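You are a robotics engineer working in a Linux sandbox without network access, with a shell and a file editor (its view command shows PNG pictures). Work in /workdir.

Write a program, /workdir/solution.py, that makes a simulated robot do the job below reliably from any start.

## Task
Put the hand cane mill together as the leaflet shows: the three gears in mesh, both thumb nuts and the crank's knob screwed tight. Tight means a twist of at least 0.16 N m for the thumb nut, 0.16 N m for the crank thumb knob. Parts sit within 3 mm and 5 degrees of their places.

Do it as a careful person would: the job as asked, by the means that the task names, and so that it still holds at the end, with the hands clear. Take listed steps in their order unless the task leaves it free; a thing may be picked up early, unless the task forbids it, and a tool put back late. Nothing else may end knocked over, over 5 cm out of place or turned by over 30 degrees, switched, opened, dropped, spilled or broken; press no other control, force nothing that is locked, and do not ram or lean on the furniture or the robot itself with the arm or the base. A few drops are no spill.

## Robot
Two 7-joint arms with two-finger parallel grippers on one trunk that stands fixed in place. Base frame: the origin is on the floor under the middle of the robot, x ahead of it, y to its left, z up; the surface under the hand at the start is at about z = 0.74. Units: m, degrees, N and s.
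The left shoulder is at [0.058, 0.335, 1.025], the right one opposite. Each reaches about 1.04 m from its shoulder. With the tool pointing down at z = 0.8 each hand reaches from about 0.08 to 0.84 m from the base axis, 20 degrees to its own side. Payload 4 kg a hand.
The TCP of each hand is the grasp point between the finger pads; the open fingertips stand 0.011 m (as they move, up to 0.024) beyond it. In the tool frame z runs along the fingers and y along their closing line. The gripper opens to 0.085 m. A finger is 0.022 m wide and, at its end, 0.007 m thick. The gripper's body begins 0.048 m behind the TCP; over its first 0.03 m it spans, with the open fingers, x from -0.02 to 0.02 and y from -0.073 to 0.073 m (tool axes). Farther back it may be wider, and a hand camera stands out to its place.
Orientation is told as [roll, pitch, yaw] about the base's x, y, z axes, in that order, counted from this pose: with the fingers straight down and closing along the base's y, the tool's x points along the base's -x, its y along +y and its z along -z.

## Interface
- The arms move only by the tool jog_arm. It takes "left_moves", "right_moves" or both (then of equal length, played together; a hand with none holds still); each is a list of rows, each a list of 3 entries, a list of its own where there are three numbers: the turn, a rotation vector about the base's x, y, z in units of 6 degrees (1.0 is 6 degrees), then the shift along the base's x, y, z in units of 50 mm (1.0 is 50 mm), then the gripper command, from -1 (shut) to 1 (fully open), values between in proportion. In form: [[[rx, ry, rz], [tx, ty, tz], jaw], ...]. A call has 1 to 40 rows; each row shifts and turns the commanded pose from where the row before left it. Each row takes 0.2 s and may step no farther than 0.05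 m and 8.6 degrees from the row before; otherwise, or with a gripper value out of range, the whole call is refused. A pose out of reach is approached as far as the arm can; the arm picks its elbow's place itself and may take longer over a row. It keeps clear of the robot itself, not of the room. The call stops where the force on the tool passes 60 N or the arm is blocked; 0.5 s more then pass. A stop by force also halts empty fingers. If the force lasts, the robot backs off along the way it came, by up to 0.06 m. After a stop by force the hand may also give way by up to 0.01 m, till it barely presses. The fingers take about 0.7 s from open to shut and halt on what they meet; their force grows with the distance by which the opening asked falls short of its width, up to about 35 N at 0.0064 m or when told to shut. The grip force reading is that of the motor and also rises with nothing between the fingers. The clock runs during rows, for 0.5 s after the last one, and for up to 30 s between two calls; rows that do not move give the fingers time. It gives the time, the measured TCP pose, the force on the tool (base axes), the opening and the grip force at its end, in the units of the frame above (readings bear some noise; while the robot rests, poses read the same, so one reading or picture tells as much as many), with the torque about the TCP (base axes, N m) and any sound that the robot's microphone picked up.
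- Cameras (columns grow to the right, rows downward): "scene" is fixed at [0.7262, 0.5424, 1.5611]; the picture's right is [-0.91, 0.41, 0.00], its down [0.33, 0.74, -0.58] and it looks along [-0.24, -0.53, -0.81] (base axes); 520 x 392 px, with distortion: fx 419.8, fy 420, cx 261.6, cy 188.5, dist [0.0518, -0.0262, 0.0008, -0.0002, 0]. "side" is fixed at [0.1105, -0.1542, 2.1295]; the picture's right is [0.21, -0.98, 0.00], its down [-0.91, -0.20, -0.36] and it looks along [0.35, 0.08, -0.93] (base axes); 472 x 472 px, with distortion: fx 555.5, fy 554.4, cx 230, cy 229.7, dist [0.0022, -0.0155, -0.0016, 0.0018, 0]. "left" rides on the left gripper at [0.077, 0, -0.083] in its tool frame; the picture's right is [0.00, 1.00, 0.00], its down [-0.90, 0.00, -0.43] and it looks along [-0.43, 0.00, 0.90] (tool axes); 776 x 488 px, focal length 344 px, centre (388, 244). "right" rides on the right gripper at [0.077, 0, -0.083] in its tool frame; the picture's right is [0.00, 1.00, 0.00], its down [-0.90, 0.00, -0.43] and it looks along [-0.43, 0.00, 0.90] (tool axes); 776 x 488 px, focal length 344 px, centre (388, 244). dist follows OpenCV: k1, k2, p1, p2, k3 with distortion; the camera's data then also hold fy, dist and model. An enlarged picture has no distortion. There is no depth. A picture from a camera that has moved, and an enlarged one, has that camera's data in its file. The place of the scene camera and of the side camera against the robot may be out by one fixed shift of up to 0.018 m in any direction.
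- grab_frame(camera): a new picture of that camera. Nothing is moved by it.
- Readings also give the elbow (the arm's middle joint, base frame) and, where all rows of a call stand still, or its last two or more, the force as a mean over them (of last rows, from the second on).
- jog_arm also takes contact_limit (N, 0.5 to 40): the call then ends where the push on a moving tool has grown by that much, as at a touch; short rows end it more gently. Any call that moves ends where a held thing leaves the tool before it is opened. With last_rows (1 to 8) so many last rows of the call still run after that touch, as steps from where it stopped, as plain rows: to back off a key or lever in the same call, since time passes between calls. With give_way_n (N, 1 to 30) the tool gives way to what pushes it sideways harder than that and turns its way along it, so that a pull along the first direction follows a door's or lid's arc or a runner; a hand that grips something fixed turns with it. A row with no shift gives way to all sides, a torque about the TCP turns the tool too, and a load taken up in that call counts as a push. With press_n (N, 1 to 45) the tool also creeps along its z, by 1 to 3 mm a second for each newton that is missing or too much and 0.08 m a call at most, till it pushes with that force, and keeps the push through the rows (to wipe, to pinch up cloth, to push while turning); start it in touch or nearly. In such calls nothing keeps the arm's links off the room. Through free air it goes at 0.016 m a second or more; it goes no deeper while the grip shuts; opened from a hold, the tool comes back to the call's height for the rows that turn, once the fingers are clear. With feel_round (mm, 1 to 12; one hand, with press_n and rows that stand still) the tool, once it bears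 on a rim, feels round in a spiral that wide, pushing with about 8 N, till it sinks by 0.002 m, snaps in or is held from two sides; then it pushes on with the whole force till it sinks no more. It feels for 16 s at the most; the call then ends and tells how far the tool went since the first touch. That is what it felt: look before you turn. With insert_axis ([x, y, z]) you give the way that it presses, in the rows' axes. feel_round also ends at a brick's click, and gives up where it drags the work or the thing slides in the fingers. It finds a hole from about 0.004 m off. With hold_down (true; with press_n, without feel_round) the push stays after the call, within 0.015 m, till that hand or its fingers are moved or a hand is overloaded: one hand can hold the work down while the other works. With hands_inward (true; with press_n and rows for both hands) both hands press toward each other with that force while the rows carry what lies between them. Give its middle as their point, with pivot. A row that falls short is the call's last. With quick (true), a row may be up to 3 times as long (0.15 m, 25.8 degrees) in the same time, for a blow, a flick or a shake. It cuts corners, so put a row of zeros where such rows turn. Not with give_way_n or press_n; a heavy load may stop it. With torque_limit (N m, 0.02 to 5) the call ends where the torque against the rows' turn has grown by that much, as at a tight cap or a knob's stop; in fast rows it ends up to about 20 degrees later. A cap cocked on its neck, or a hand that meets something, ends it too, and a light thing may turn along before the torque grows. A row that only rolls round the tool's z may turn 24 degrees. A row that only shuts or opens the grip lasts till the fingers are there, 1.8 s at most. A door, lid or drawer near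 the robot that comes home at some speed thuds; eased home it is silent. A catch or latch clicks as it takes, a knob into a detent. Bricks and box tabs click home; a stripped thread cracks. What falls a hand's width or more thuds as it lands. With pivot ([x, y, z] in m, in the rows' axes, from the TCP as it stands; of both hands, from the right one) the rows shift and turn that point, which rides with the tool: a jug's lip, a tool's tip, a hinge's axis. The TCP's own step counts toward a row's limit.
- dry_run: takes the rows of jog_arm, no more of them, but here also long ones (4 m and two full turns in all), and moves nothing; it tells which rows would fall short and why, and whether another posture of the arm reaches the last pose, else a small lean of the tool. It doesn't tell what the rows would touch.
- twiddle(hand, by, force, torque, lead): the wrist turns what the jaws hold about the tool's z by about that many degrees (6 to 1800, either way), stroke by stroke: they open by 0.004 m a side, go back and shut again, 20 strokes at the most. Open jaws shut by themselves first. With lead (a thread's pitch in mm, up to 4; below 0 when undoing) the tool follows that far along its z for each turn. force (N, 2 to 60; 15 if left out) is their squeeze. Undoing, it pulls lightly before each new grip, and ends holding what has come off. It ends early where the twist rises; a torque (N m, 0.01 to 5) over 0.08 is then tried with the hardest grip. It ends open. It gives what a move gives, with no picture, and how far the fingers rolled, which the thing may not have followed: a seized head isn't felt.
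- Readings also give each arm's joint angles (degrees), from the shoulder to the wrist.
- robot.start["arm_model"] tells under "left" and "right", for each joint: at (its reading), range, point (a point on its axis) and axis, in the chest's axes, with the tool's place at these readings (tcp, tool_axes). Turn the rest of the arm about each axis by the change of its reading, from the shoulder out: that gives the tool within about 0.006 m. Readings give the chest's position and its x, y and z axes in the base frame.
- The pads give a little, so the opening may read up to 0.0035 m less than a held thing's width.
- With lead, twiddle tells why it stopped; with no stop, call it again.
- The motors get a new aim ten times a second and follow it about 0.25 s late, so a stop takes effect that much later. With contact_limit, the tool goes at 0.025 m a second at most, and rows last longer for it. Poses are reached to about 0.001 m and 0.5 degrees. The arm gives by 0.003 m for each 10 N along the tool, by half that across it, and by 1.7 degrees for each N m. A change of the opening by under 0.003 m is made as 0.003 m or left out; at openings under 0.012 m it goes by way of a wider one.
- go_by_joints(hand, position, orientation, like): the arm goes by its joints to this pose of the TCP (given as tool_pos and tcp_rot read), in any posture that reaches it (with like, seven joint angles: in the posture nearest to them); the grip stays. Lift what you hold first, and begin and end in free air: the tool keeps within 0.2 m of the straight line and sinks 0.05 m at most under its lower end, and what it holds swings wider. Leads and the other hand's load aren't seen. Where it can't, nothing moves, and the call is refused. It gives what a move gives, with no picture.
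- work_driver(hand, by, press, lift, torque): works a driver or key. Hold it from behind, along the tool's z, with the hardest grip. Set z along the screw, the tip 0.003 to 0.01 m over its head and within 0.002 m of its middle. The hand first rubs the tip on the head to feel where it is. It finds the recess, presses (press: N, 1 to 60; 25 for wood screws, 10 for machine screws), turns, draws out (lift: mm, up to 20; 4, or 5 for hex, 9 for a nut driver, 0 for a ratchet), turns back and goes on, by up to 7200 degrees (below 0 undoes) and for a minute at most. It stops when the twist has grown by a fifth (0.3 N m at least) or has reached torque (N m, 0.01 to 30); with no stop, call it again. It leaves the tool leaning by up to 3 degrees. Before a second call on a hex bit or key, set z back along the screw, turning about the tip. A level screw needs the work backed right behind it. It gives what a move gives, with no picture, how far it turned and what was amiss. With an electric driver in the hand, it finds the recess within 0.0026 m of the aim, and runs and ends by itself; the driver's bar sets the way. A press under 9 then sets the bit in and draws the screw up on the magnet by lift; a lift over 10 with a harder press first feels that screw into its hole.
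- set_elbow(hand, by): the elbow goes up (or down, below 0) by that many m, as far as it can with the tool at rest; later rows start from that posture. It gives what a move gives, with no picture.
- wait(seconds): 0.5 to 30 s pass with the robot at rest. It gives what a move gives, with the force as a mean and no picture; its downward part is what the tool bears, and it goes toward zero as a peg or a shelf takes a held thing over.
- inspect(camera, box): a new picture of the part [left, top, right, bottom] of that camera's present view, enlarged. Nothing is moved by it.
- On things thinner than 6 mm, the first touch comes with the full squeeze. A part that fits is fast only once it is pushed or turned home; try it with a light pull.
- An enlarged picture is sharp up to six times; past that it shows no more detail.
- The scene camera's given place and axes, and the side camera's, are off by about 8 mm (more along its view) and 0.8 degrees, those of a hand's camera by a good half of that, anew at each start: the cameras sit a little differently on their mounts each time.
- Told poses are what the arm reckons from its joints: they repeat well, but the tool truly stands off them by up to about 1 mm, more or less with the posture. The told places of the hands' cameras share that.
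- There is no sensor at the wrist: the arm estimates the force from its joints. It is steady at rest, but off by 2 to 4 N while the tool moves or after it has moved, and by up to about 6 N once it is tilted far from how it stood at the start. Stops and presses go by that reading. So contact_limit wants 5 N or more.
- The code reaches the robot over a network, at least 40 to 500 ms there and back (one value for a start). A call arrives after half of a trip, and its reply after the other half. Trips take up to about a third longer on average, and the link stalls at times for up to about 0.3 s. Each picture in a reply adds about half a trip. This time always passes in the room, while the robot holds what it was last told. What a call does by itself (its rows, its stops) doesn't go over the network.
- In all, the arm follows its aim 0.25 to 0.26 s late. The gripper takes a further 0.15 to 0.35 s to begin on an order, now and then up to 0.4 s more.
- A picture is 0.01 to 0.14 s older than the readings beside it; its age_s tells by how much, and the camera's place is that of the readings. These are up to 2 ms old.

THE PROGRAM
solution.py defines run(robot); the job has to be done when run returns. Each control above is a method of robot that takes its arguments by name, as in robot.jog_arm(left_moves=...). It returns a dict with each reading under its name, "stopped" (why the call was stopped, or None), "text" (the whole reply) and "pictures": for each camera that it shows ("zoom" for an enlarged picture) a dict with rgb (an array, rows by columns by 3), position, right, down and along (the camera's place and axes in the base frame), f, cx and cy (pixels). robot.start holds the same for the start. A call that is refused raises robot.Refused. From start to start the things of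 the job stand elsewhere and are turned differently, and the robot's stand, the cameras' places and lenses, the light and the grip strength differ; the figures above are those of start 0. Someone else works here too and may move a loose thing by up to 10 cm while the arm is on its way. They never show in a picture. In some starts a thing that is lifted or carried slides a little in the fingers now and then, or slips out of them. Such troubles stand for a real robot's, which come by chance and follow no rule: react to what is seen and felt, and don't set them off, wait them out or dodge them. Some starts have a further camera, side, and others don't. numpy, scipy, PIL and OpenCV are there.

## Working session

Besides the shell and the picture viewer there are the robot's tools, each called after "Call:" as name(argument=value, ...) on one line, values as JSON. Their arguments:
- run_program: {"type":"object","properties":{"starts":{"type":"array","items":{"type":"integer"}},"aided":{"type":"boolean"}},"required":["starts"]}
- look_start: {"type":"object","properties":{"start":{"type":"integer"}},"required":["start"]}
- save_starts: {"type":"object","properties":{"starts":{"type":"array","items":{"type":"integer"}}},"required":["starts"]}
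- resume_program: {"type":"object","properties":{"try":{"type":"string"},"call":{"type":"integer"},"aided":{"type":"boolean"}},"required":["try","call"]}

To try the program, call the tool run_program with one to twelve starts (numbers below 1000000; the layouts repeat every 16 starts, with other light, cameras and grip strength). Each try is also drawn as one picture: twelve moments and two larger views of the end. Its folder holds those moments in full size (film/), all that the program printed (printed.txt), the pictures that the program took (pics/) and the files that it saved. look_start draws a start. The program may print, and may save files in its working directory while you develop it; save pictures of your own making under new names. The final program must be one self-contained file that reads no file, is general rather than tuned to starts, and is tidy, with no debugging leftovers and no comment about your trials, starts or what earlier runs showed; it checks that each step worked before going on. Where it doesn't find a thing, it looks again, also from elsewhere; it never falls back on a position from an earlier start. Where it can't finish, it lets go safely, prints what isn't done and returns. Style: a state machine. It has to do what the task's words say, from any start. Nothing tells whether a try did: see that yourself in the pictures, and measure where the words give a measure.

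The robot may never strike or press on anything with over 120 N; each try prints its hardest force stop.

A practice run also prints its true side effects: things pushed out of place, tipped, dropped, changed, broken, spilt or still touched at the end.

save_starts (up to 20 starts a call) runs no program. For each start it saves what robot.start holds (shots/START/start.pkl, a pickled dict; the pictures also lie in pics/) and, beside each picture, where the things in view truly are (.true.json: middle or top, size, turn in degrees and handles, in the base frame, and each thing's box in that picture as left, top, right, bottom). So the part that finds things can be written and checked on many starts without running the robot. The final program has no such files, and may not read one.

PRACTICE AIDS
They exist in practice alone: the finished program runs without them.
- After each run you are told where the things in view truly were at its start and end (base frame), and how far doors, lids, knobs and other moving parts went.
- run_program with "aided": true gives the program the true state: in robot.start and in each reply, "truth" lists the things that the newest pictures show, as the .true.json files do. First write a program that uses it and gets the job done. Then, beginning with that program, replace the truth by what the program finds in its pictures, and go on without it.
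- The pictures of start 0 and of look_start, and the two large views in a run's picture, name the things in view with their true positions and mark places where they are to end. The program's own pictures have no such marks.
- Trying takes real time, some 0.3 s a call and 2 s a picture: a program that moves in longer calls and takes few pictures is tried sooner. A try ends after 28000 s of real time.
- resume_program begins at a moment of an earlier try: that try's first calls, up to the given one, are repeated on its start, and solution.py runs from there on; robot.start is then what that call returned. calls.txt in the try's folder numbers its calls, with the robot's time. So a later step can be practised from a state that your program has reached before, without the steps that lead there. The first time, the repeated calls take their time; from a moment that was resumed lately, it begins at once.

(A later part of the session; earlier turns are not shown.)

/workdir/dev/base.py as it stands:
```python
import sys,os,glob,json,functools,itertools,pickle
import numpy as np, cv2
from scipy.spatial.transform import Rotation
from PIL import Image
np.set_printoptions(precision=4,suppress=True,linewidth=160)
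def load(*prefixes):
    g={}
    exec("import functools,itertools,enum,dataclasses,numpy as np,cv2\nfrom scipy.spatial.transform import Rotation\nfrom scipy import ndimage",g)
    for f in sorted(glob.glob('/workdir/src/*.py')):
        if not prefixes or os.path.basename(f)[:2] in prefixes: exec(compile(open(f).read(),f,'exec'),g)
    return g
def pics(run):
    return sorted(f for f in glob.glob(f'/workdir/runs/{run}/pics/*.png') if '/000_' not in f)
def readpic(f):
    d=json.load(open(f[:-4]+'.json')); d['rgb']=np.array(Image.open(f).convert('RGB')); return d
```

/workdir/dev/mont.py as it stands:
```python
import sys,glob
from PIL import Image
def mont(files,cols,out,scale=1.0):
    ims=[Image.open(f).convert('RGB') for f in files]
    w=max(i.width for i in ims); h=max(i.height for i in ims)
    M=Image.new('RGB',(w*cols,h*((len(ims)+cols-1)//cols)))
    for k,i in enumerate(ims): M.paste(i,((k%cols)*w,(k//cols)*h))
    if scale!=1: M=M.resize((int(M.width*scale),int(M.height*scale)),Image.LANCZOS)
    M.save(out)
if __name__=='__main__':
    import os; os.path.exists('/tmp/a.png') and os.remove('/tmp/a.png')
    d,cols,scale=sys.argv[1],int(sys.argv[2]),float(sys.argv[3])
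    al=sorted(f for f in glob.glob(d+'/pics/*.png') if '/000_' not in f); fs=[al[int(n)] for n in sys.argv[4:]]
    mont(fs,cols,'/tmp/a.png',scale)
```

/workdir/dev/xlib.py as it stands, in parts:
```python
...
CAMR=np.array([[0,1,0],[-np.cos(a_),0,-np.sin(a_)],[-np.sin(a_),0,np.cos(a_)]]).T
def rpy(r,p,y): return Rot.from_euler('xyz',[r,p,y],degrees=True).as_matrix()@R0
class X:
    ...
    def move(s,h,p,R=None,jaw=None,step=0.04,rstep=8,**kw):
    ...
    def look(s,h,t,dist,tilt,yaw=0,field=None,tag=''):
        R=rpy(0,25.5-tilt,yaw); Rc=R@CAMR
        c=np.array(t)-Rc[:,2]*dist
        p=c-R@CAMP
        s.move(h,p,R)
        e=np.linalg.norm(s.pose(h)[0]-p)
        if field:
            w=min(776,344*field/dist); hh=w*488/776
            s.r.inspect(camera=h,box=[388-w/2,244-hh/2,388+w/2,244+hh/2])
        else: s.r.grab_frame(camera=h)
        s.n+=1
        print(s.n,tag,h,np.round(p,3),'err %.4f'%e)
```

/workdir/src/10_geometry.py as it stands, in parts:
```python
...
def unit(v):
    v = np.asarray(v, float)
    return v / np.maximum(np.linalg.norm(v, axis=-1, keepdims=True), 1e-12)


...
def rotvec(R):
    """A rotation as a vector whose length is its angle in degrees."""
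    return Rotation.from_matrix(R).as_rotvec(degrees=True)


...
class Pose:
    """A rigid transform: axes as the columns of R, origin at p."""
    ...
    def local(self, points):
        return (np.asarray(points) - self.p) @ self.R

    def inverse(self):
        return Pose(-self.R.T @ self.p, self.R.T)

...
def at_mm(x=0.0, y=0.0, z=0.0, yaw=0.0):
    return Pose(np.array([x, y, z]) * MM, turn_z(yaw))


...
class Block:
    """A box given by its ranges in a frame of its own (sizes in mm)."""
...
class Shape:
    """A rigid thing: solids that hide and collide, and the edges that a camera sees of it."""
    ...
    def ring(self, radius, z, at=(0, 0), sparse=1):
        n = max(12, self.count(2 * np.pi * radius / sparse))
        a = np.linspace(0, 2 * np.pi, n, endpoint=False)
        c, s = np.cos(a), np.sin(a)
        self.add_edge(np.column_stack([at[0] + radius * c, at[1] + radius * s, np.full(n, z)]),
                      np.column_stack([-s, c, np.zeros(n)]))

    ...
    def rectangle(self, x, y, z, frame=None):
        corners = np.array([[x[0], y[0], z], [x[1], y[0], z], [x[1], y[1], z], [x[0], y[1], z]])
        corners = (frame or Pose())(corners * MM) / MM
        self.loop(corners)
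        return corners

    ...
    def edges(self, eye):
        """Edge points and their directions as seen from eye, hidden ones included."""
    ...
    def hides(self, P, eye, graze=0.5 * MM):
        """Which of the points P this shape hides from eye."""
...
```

```bash
cd /workdir && cat > src/30_vision.py <<'EOF'
# ---------------------------------------------------------------- fitting shapes to pictures

def nearest_rotation(M):
    u, _, vt = np.linalg.svd(M)
    return u @ vt


def sample(image, uv, interpolation=cv2.INTER_LINEAR):
    """The image's values at points given as an array of shape (rows, columns, 2)."""
    return cv2.remap(image, np.ascontiguousarray(uv, np.float32), None, interpolation)


class Mount:
    """How a hand's camera truly sits, as against its told place."""

    def __init__(self):
        self.error = Pose()


class View:
    """One picture of a hand's camera, with whatever stood in the way when it was taken."""

    def __init__(self, picture, mount, blockers=()):
        self.rgb, self.mount, self.blockers = picture["rgb"], mount, list(blockers)
        axes = np.column_stack([picture["right"], picture["down"], picture["along"]])
        self.told = Pose(picture["position"], nearest_rotation(axes))
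        self.f, self.centre = picture["f"], np.array([picture["cx"], picture["cy"]]) - 0.5
        self.size = np.array(self.rgb.shape[1::-1])

    @property
    def camera(self):
        return self.told @ self.mount.error

    @functools.cached_property
    def slopes(self):
        """Colour gradients along the picture's columns and rows, in units of its grain."""
        tones = cv2.GaussianBlur(np.sqrt(self.rgb.astype(np.float32) + 12), (0, 0), 0.9)
        gx, gy = cv2.Sobel(tones, -1, 1, 0), cv2.Sobel(tones, -1, 0, 1)
        grain = max(float(np.median(np.linalg.norm(gx[::4, ::4], axis=2))), 0.2)
        return gx / grain, gy / grain

    def forget_slopes(self):
        self.__dict__.pop("slopes", None)

    def project(self, P):
        C = self.camera.local(P)
        return self.centre + self.f * C[..., :2] / np.maximum(C[..., 2:], 1e-4)

    def inside(self, uv, margin=3):
        return ((uv > margin) & (uv < self.size - 1 - margin)).all(-1)

    def on_level(self, uv, z):
        """The points at height z that show at these pixels."""
        camera = self.camera
        xy = (np.asarray(uv, float) - self.centre) / self.f
        rays = np.concatenate([xy, np.ones_like(xy[..., :1])], -1) @ camera.R.T
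        return camera.p + rays * ((z - camera.p[2]) / np.minimum(rays[..., 2:], -1e-6))

    def shows(self, P, others=()):
        """Which of the points are in the picture and not behind something."""
        seen, eye = self.inside(self.project(P)), self.camera.p
        for shape, pose in self.blockers + list(others):
            if not seen.any():
                break
            rays, to_middle = unit(P[seen] - eye), pose(shape.middle) - eye
            if np.linalg.norm(np.cross(rays, to_middle), axis=1).min() < shape.radius:
                seen[seen] = ~shape.hides(pose.local(P[seen]), pose.local(eye))
        return seen

    def visible_edges(self, shape, pose, others=()):
        points, tangents = shape.edges(pose.local(self.camera.p))
        seen = self.shows(pose(points), [(shape, pose), *others])
        return points[seen], tangents[seen]


class Matches:
    """The steps in brightness that lie across a shape's edges in one view."""

    CHOICES = 4

    def __init__(self, view, shape, pose, reach, others=()):
        self.view = view
        points, tangents = view.visible_edges(shape, pose, others)
        uv = view.project(pose(points))
        along = view.project(pose(points + tangents * 0.2 * MM)) - uv
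        depth = view.camera.local(pose(points))[:, 2]
        keep = np.linalg.norm(along, axis=1) > 0.25 * 0.2 * MM * view.f / depth
        self.points, self.uv, along = points[keep], uv[keep], unit(along[keep])
        self.normal = along[:, ::-1] * [1, -1]
        self.count = len(self.points)
        if self.count:
            self.pixel = float(np.median(depth)) / view.f
            self.find_steps(along, int(np.clip(reach / self.pixel, 4, 60)))

    def find_steps(self, along, reach):
        offsets = np.arange(-reach, reach + 1)
        line = self.uv[:, None] + offsets[:, None] * self.normal[:, None]
        gx, gy = (sum(sample(g, line + s * along[:, None]) for s in (-1.3, 0, 1.3)) / 3
                  for g in self.view.slopes)
        nx, ny = self.normal[:, 0, None, None], self.normal[:, 1, None, None]
        across = np.linalg.norm(gx * nx + gy * ny, axis=2)
        askew = np.linalg.norm(gy * nx - gx * ny, axis=2)
        before, here, after = across[:, :-2], across[:, 1:-1], across[:, 2:]
        clean = np.maximum(here - 1.6 * askew[:, 1:-1] - 1.5, 0)
        strength = np.where((here > before) & (here >= after), clean / (clean + 2.5), 0)
        place = offsets[1:-1] + 0.5 * (after - before) / np.maximum(2 * here - before - after, 1e-6)
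        order = np.argsort(-strength * (1 - 0.4 * np.abs(offsets[1:-1]) / reach), 1)[:, :self.CHOICES]
        self.offsets = np.take_along_axis(place, order, 1)
        self.strength = np.take_along_axis(strength, order, 1)

    def residuals(self, pose, tolerance):
        """Per edge point: the way to its likeliest step in m, and the weight of that match."""
        moved = ((self.view.project(pose(self.points)) - self.uv) * self.normal).sum(1)
        misses = (self.offsets - moved[:, None]) * self.pixel
        weights = self.strength * np.exp(-0.5 * (misses / max(tolerance, 0.8 * self.pixel)) ** 2)
        best = np.arange(self.count), weights.argmax(1)
        return misses[best], weights[best]

    def sensitivities(self, pose):
        """Edge points in the camera's frame, and how their shifts show across the edges."""
        C = self.view.camera.local(pose(self.points))
        slope = np.column_stack([self.normal, -(self.normal * C[:, :2]).sum(1) / C[:, 2]])
        return C, slope * (self.pixel * self.view.f / C[:, 2:])

    def pose_jacobian(self, pose):
        slope = self.sensitivities(pose)[1] @ self.view.camera.R.T
        return np.hstack([slope, np.cross(pose(self.points) - pose.p, slope)])

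    def camera_jacobian(self, pose):
        C, slope = self.sensitivities(pose)
        return -np.hstack([slope, np.cross(C, slope)])

    def noise(self, tolerance):
        return np.sqrt(max(self.count / 60, 1)) * max(tolerance / 2, 0.4 * self.pixel)


def nudged(pose, step):
    return Pose(pose.p + step[:3], Rotation.from_rotvec(step[3:]).as_matrix() @ pose.R)


def difference(pose, origin):
    return np.concatenate([pose.p - origin.p, np.radians(rotvec(pose.R @ origin.R.T))])


def stiffness(shift_mm, turn_degrees, axes=np.eye(3)):
    """The inverse covariance of a pose that is known to these deviations along these axes."""
    K = np.zeros((6, 6))
    K[:3, :3] = axes @ np.diag((np.ones(3) * shift_mm * MM) ** -2) @ axes.T
    K[3:, 3:] = axes @ np.diag(np.radians(np.ones(3) * turn_degrees) ** -2) @ axes.T
    return K


def stages(start_mm, end_mm=0.15):
    n = max(2, int(np.ceil(np.log(start_mm / end_mm) / np.log(2.2))) + 1)
    return np.geomspace(start_mm, end_mm, n) * MM


Fit = collections.namedtuple("Fit", "pose support count")


def support(matches, pose, tolerance=0.3 * MM):
    """The share of the edge points in view that the pictures bear out, and their number."""
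    weights = [m.residuals(pose, tolerance)[1] for m in matches if m.count]
    count = sum(map(len, weights))
    return (float(np.concatenate(weights).mean()) if count else 0.0), count


def fit_pose(shape, pose, views, known, start_mm=2.0, others=(), prior=None, end_mm=0.15):
    """Move a shape until its edges lie on those in the views; known holds it near the prior."""
    prior, matches = prior or pose, []
    for tolerance in stages(start_mm, end_mm):
        matches = [m for m in (Matches(v, shape, pose, 2.5 * tolerance, others) for v in views)
                   if m.count]
        for _ in range(4):
            H, g = known.copy(), -known @ difference(pose, prior)
            for m in matches:
                misses, weights = m.residuals(pose, tolerance)
                J = m.pose_jacobian(pose)
                weighted = J.T * (weights / m.noise(tolerance) ** 2)
                H += weighted @ J
                g += weighted @ misses
            pose = nudged(pose, np.linalg.solve(H, g))
    return Fit(pose, *support(matches, pose, max(2 * end_mm, 0.3) * MM))


EOF
cat > dev/measure.py <<'EOF'
import collections,builtins
from base import *
import base
_g={}
exec("import functools,itertools,enum,dataclasses,collections,numpy as np,cv2\nfrom scipy.spatial.transform import Rotation\nfrom scipy import ndimage",_g)
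for f in sorted(glob.glob('/workdir/src/[1-4]*.py')): exec(compile(open(f).read(),f,'exec'),_g)
globals().update({k:v for k,v in _g.items() if not k.startswith('__')})
_orig=Shape.count
def frozen(builder,params,seq=None):
    rec=[]
    def count(self,l):
        n=_orig(self,l) if seq is None else seq[len(rec)]
        rec.append(n); return n
    Shape.count=count
    try: s=builder(**params)
    finally: Shape.count=_orig
    return s,rec
def bundle(builder,params,free,bodies,start=2.0,end=0.1,cam=False,perview=False,known=None,verbose=True,ps=3):
    """bodies: list of [pose,views]; returns params"""
    params=dict(params); known=stiffness(20,10) if known is None else known
    priors=[b[0] for b in bodies]; p0=dict(params)
    mounts=list({id(v.mount):v.mount for b in bodies for v in b[1]}.values()) if cam else []
    allv=[v for b in bodies for v in b[1]] if perview else []
    for v in allv:
        if not hasattr(v,'told0'): v.told0=v.told
    nb=6*len(bodies); nf=len(free); n=nb+nf+6*len(mounts)+6*len(allv)
    for tol in np.repeat(stages(start,end),3):
        s,seq=frozen(builder,params)
        ds=[frozen(builder,{**params,k:params[k]+0.01},seq)[0] for k in free]
        H=np.zeros((n,n)); g=np.zeros(n); stat=[]
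        for bi,(pose,views) in enumerate(bodies):
            H[6*bi:6*bi+6,6*bi:6*bi+6]+=known; g[6*bi:6*bi+6]-=known@difference(pose,priors[bi])
            for v in views:
                m=Matches(v,s,pose,2.5*tol)
                if not m.count: continue
                r,w=m.residuals(pose,tol); J=np.zeros((m.count,n)); Jp=m.pose_jacobian(pose); J[:,6*bi:6*bi+6]=Jp
                eye=pose.local(v.camera.p); P0=s.edges(eye)[0]
                from scipy.spatial import cKDTree
                idx=cKDTree(P0).query(m.points)[1]
                for k,d in enumerate(ds):
                    P1=d.edges(eye)[0]
                    if len(P1)==len(P0): J[:,nb+k]=(((P1-P0)[idx]@pose.R.T)*Jp[:,:3]).sum(1)/0.01
                if cam: k=nb+nf+6*mounts.index(v.mount); J[:,k:k+6]=m.camera_jacobian(pose)
                if perview: k=nb+nf+6*len(mounts)+6*allv.index(v); J[:,k:k+6]=m.camera_jacobian(pose)
                W=J.T*(w/m.noise(tol)**2); H+=W@J; g+=W@r; stat.append(w.mean())
        for k,name in enumerate(free): H[nb+k,nb+k]+=1/ps**2; g[nb+k]-=(params[name]-p0[name])/ps**2
        for i,mt in enumerate(mounts):
            k=nb+nf+6*i; K=stiffness(5,0.6); H[k:k+6,k:k+6]+=K; g[k:k+6]-=K@difference(mt.error,Pose())
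        for i,v in enumerate(allv):
            k=nb+nf+6*len(mounts)+6*i; K=stiffness(0.3,0.05); H[k:k+6,k:k+6]+=K; g[k:k+6]-=K@difference(v.told0.inverse()@v.told,Pose())
        x=np.linalg.solve(H,g)
        for bi,b in enumerate(bodies): b[0]=nudged(b[0],x[6*bi:6*bi+6])
        for k,name in enumerate(free): params[name]+=x[nb+k]
        for i,mt in enumerate(mounts): k=nb+nf+6*i; mt.error=mt.error@nudged(Pose(),x[k:k+6])
        for i,v in enumerate(allv): k=nb+nf+6*len(mounts)+6*i; v.told=v.told@nudged(Pose(),x[k:k+6])
    sd=np.sqrt(np.diag(np.linalg.inv(H)))
    if verbose:
        print(' '.join(f'{k}={params[k]:.2f}({sd[nb+i]:.2f})' for i,k in enumerate(free)))
        print('support',np.round(stat,2))
        for b in bodies: print('pose',b[0].p*1000,'yaw %.2f tilt %.2f'%(b[0].yaw,b[0].tilt))
        for mt in mounts: print('mount',mt.error.p*1000,rotvec(mt.error.R))
    return params
def overlay(view,items,scale=1,crop=False,others=()):
    im=cv2.resize(view.rgb,None,fx=scale,fy=scale,interpolation=cv2.INTER_CUBIC).copy(); U=[]
    for s,pose in items:
        P,T=view.visible_edges(s,pose,others)
        uv=(view.project(pose(P))+0.5)*scale-0.5; U.append(uv)
        for u in uv: cv2.circle(im,(int(round(u[0]*8)),int(round(u[1]*8))),6,(255,0,255),-1,cv2.LINE_AA,3)
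    if crop and sum(map(len,U)):
        U=np.vstack(U); a=np.maximum(U.min(0)-25,0).astype(int); b=(U.max(0)+25).astype(int); im=im[a[1]:b[1],a[0]:b[0]]
    return im
def sheet(ims,cols,out='/tmp/a.png',width=None):
    rows=[]
    for i in range(0,len(ims),cols):
        r=ims[i:i+cols]; h=max(x.shape[0] for x in r)
        rows.append(np.hstack([np.pad(x,((0,h-x.shape[0]),(0,2),(0,0))) for x in r]))
    w=max(r.shape[1] for r in rows)
    M=np.vstack([np.pad(r,((0,2),(0,w-r.shape[1]),(0,0))) for r in rows])
    if width and M.shape[1]>width: M=cv2.resize(M,None,fx=width/M.shape[1],fy=width/M.shape[1],interpolation=cv2.INTER_AREA)
    Image.fromarray(M).save(out)
EOF
cat > dev/m_base.py <<'EOF'
from measure import *
def mk(fx=-18,fy=31.5,rx=17.5,hr=10.4,sy=83,sr=4,sh=98,kx=33,ky=50,ka=-48,kl=19,kw=6,kh=10,il=16.4,iw=3.4,sx=0):
    s=Shape(1.5)
    s.solids.append(Block((-70,70),(-108,108),(-20,0)))
    for at in ((fx,fy),(fx,-fy),(rx,0)): s.ring(hr,0,at)
    for y in (-sy,sy): s.rod(sr,0,sh,(sx,y),rings=())
    fr=at_mm(kx,ky,0,ka)
    s.rectangle((-kl,kl),(-kw,kw),kh,fr); s.rectangle((-il,il),(-iw,iw),kh,fr)
    return s
if __name__=='__main__':
    P=pics('004_start0'); mt=Mount()
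    V=[View(readpic(f),mt) for f in P[:11]]
    # triangulate base from the dark holes by eye: show with the guess
    pose=Pose([0.678,-0.125,0.77])
    sheet([overlay(V[k],[(mk(),pose)]) for k in (0,4,5,9)],2,width=1200)
EOF
cd dev && python3 m_base.py; python3 - <<'EOF'
import pickle,numpy as np
from xlib import *
for i in range(4):
    s=pickle.load(open(f'/workdir/shots/{i}/start.pkl','rb'))
    for h in ('left','right'):
        p=s['pictures'][h]; R=rpy(*s[h+'_tcp_rot']); Rc=np.column_stack([p['right'],p['down'],p['along']])
        print(i,h,np.round(R.T@(p['position']-s[h+'_tool_pos'])*1000,1),np.round(Rot.from_matrix(CAMR.T@R.T@Rc).as_rotvec(degrees=True),2),p['f'])
EOF
```

```text
0 left [ 77.5  -0.1 -82.9] [ 0.06 -0.01 -0.07] 343.5
0 right [ 76.7  -1.5 -83. ] [ 0.   -0.09 -0.07] 343.5
1 left [ 76.3  -0.5 -82.8] [0.04 0.06 0.03] 343.5
1 right [ 76.5   1.4 -83.2] [0.04 0.04 0.  ] 343.5
2 left [ 76.1   0.2 -82.9] [-0.01 -0.03 -0.04] 343.5
2 right [ 77.4   1.5 -83. ] [-0.   -0.01 -0.03] 343.5
3 left [ 77.3  -0.7 -82.8] [ 0.04  0.04 -0.04] 343.5
3 right [ 75.7  -0.7 -83. ] [ 0.04 -0.03  0.  ] 343.5
```

View /tmp/a.png

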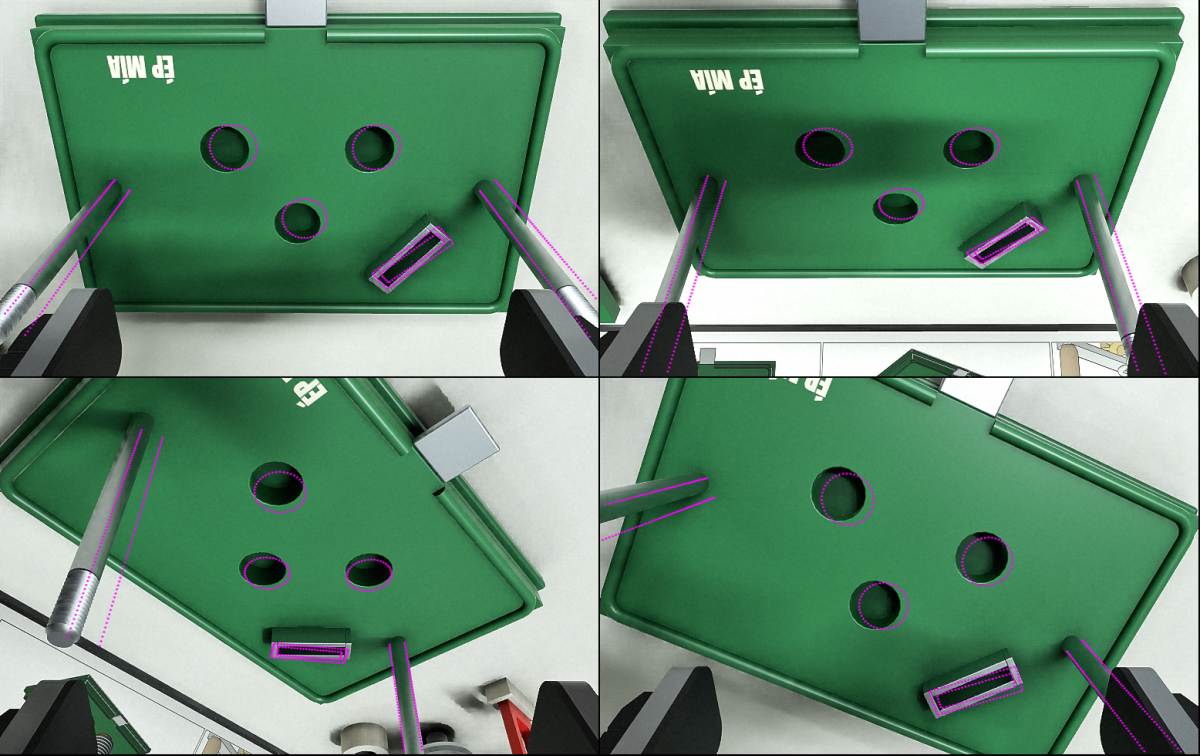

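```bash
cd /workdir/dev && cat > t1.py <<'EOF'
from m_base import *
import inspect
P0={k:v.default for k,v in inspect.signature(mk).parameters.items()}
P0.update(fy=32,sy=85,ka=-44,kx=32)
for run in ('004_start0','004_start16','004_start32'):
    P=pics(run); mt=Mount()
    V=[View(readpic(f),mt) for f in P[:11]]
    B=[[Pose([0.678,-0.127,0.77]),V]]
    p=bundle(mk,P0,['fx','fy','rx','sy'],B,start=3,end=0.6,cam=True,verbose=False)
    p=bundle(mk,p,'fx fy rx hr sy sr kx ky ka kl kw kh il iw'.split(),B,start=1.0,end=0.3,cam=True)
    p=bundle(mk,p,'fx fy rx hr sy sr kx ky ka kl kw kh il iw'.split(),B,start=.5,end=0.12,cam=True,perview=True)
    print([np.round(np.linalg.norm((v.told0.inverse()@v.told).p)*1000,2) for v in V])
    if run=='004_start0': sheet([overlay(V[k],[(mk(**p),B[0][0])],1.5,True) for k in (0,5)],2,width=1500)
EOF
time python3 t1.py
```

```text
fx=-18.34(0.05) fy=31.27(0.07) rx=17.97(0.08) hr=10.49(0.03) sy=82.82(0.17) sr=4.04(0.01) kx=31.16(0.10) ky=50.45(0.12) ka=-40.95(0.10) kl=19.65(0.06) kw=6.39(0.03) kh=10.05(0.07) il=16.66(0.06) iw=3.47(0.03)
support [0.69 0.79 0.75 0.81 0.75 0.69 0.73 0.73 0.72 0.72 0.69]
pose [ 678.7886 -132.2247  770.4584] yaw -0.02 tilt 0.19
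mount [-0.7185  0.7561  4.4438] [ 0.3809 -0.7961 -0.0586]
fx=-18.29(0.12) fy=31.27(0.20) rx=18.01(0.14) hr=10.49(0.07) sy=82.77(0.53) sr=4.02(0.03) kx=31.23(0.21) ky=50.49(0.33) ka=-40.95(0.08) kl=19.66(0.13) kw=6.39(0.05) kh=9.97(0.10) il=16.67(0.12) iw=3.48(0.03)
support [0.8  0.84 0.84 0.83 0.76 0.84 0.78 0.78 0.72 0.75 0.8 ]
pose [ 678.784  -132.1674  770.547 ] yaw 0.13 tilt 0.11
mount [-1.689   0.8195  4.3313] [ 0.3764 -0.5442 -0.1541]
[np.float64(0.19), np.float64(0.15), np.float64(0.17), np.float64(0.15), np.float64(0.13), np.float64(0.18), np.float64(0.17), np.float64(0.23), np.float64(0.06), np.float64(0.13), np.float64(0.23)]
fx=-19.41(0.07) fy=31.79(0.09) rx=17.17(0.09) hr=10.50(0.03) sy=84.79(0.21) sr=3.98(0.02) kx=31.66(0.13) ky=50.06(0.14) ka=-41.73(0.11) kl=18.73(0.07) kw=6.59(0.03) kh=10.44(0.09) il=15.64(0.10) iw=3.38(0.03)
support [0.52 0.65 0.62 0.5  0.46 0.57 0.45 0.42 0.55 0.57 0.49]
pose [ 678.2468 -128.5661  768.0687] yaw 0.38 tilt 1.72
mount [ 0.7746  1.169  -5.6487] [ 1.3024  0.1377 -0.6761]
fx=-18.48(0.12) fy=31.32(0.20) rx=17.77(0.14) hr=10.39(0.07) sy=83.07(0.53) sr=4.03(0.03) kx=32.08(0.23) ky=49.31(0.32) ka=-41.22(0.10) kl=18.24(0.13) kw=6.51(0.05) kh=10.33(0.11) il=14.97(0.13) iw=3.33(0.03)
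support [0.61 0.79 0.77 0.51 0.5  0.79 0.45 0.43 0.68 0.69 0.75]
pose [ 677.3493 -128.4137  768.0253] yaw 0.08 tilt 0.89
mount [ 1.0767  0.4384 -2.7854] [ 1.1636  0.1056 -0.2908]
[np.float64(0.35), np.float64(0.28), np.float64(0.2), np.float64(0.35), np.float64(0.2), np.float64(0.42), np.float64(0.24), np.float64(0.57), np.float64(0.34), np.float64(0.19), np.float64(0.32)]
fx=-18.36(0.05) fy=31.25(0.07) rx=17.89(0.08) hr=10.34(0.03) sy=82.80(0.16) sr=4.00(0.01) kx=31.06(0.10) ky=50.41(0.12) ka=-40.98(0.10) kl=19.75(0.06) kw=6.51(0.03) kh=10.05(0.07) il=16.47(0.07) iw=3.26(0.03)
support [0.6  0.8  0.78 0.77 0.68 0.75 0.69 0.63 0.63 0.71 0.74]
pose [ 679.1418 -130.5837  770.2504] yaw -0.20 tilt 0.24
mount [-4.3971 -0.3472 -2.6784] [-0.3154  0.1628  0.0706]
fx=-18.25(0.12) fy=31.10(0.20) rx=17.83(0.14) hr=10.29(0.07) sy=82.37(0.53) sr=3.97(0.03) kx=30.99(0.21) ky=50.20(0.33) ka=-40.97(0.09) kl=19.69(0.13) kw=6.48(0.05) kh=9.89(0.10) il=16.39(0.12) iw=3.25(0.03)
support [0.77 0.8  0.8  0.77 0.71 0.77 0.73 0.71 0.7  0.71 0.75]
pose [ 679.0579 -130.4699  770.2837] yaw 0.16 tilt 0.18
mount [-4.9167 -0.0832 -1.5891] [-0.2462  0.3215 -0.2595]
[np.float64(0.24), np.float64(0.12), np.float64(0.13), np.float64(0.16), np.float64(0.16), np.float64(0.16), np.float64(0.16), np.float64(0.12), np.float64(0.13), np.float64(0.15), np.float64(0.2)]
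real	0m5.226s
user	0m6.676s
sys	0m0.164s
```

```bash
cd /workdir
python3 dev/mont.py runs/004_start16 2 0.9 11 12 13 14
cat dev/xlib.py > solution.py; cat >> solution.py <<'EOF'
def run(robot):
    x=X(robot)
    T={}
    for t in robot.start['truth']: T[tuple(t['centre'])]=t
    x.move('left',[0.4,0.36,1.0],rpy(0,0,0),jaw=-0.95)
    x.move('right',[0.36,-0.52,0.98],rpy(0,0,0),jaw=-0.95)
    def shot(h,p):
        x.move(h,p,rpy(0,0,0)); r=robot.grab_frame(camera=h)
        for t in r['truth']: T[tuple(t['centre'])]=t
    for p in [(.36,-.52),(.52,-.52),(.68,-.52),(.68,-.3),(.52,-.3),(.36,-.3),(.36,-.08),(.52,-.08),(.67,-.08)]: shot('right',[*p,0.98])
    g=[t for t in T.values() if t['name']=='cane guide'][0]['centre']
    B=[g[0]+0.011,g[1]-0.2,0.78]
    for tilt,yaw,d in [(28,0,.24),(35,-70,.24),(35,40,.24),(50,0,.25)]: x.look('right',B,d,tilt,yaw,0.27,'base')
    x.move('right',[0.36,-0.52,1.0],rpy(0,0,0))
    for p in [(.36,.32),(.52,.32),(.70,.32),(.68,.12),(.52,.12),(.36,.12)]: shot('left',[*p,0.98])
    for tilt,yaw,d in [(50,-30,.33),(45,0,.3),(55,-45,.33)]: x.look('left',B,d,tilt,yaw,0.27,'base')
    x.move('left',[0.45,0.2,1.0],rpy(0,0,0),jaw=1)
    for t in T.values():
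        if t['tilt']>60 and t['centre'][1]>-0.1 and t['tilt']<100:
            for tilt,yaw in ((30,0),(45,35)):
                x.look('left',t['centre'],0.27,tilt,yaw,0.2 if 'roller' in t['name'] else 0.1,t['name'])
    pickle.dump(list(T.values()),open('truth.pkl','wb'))
EOF
sed -i "s/        print(s.n,tag,h,np.round(p,3),'err %.4f'%e)/        if e>0.004: print(s.n,tag,h,np.round(p,3),'err %.4f'%e)/" solution.py dev/xlib.py
```

```text
(no output)
```

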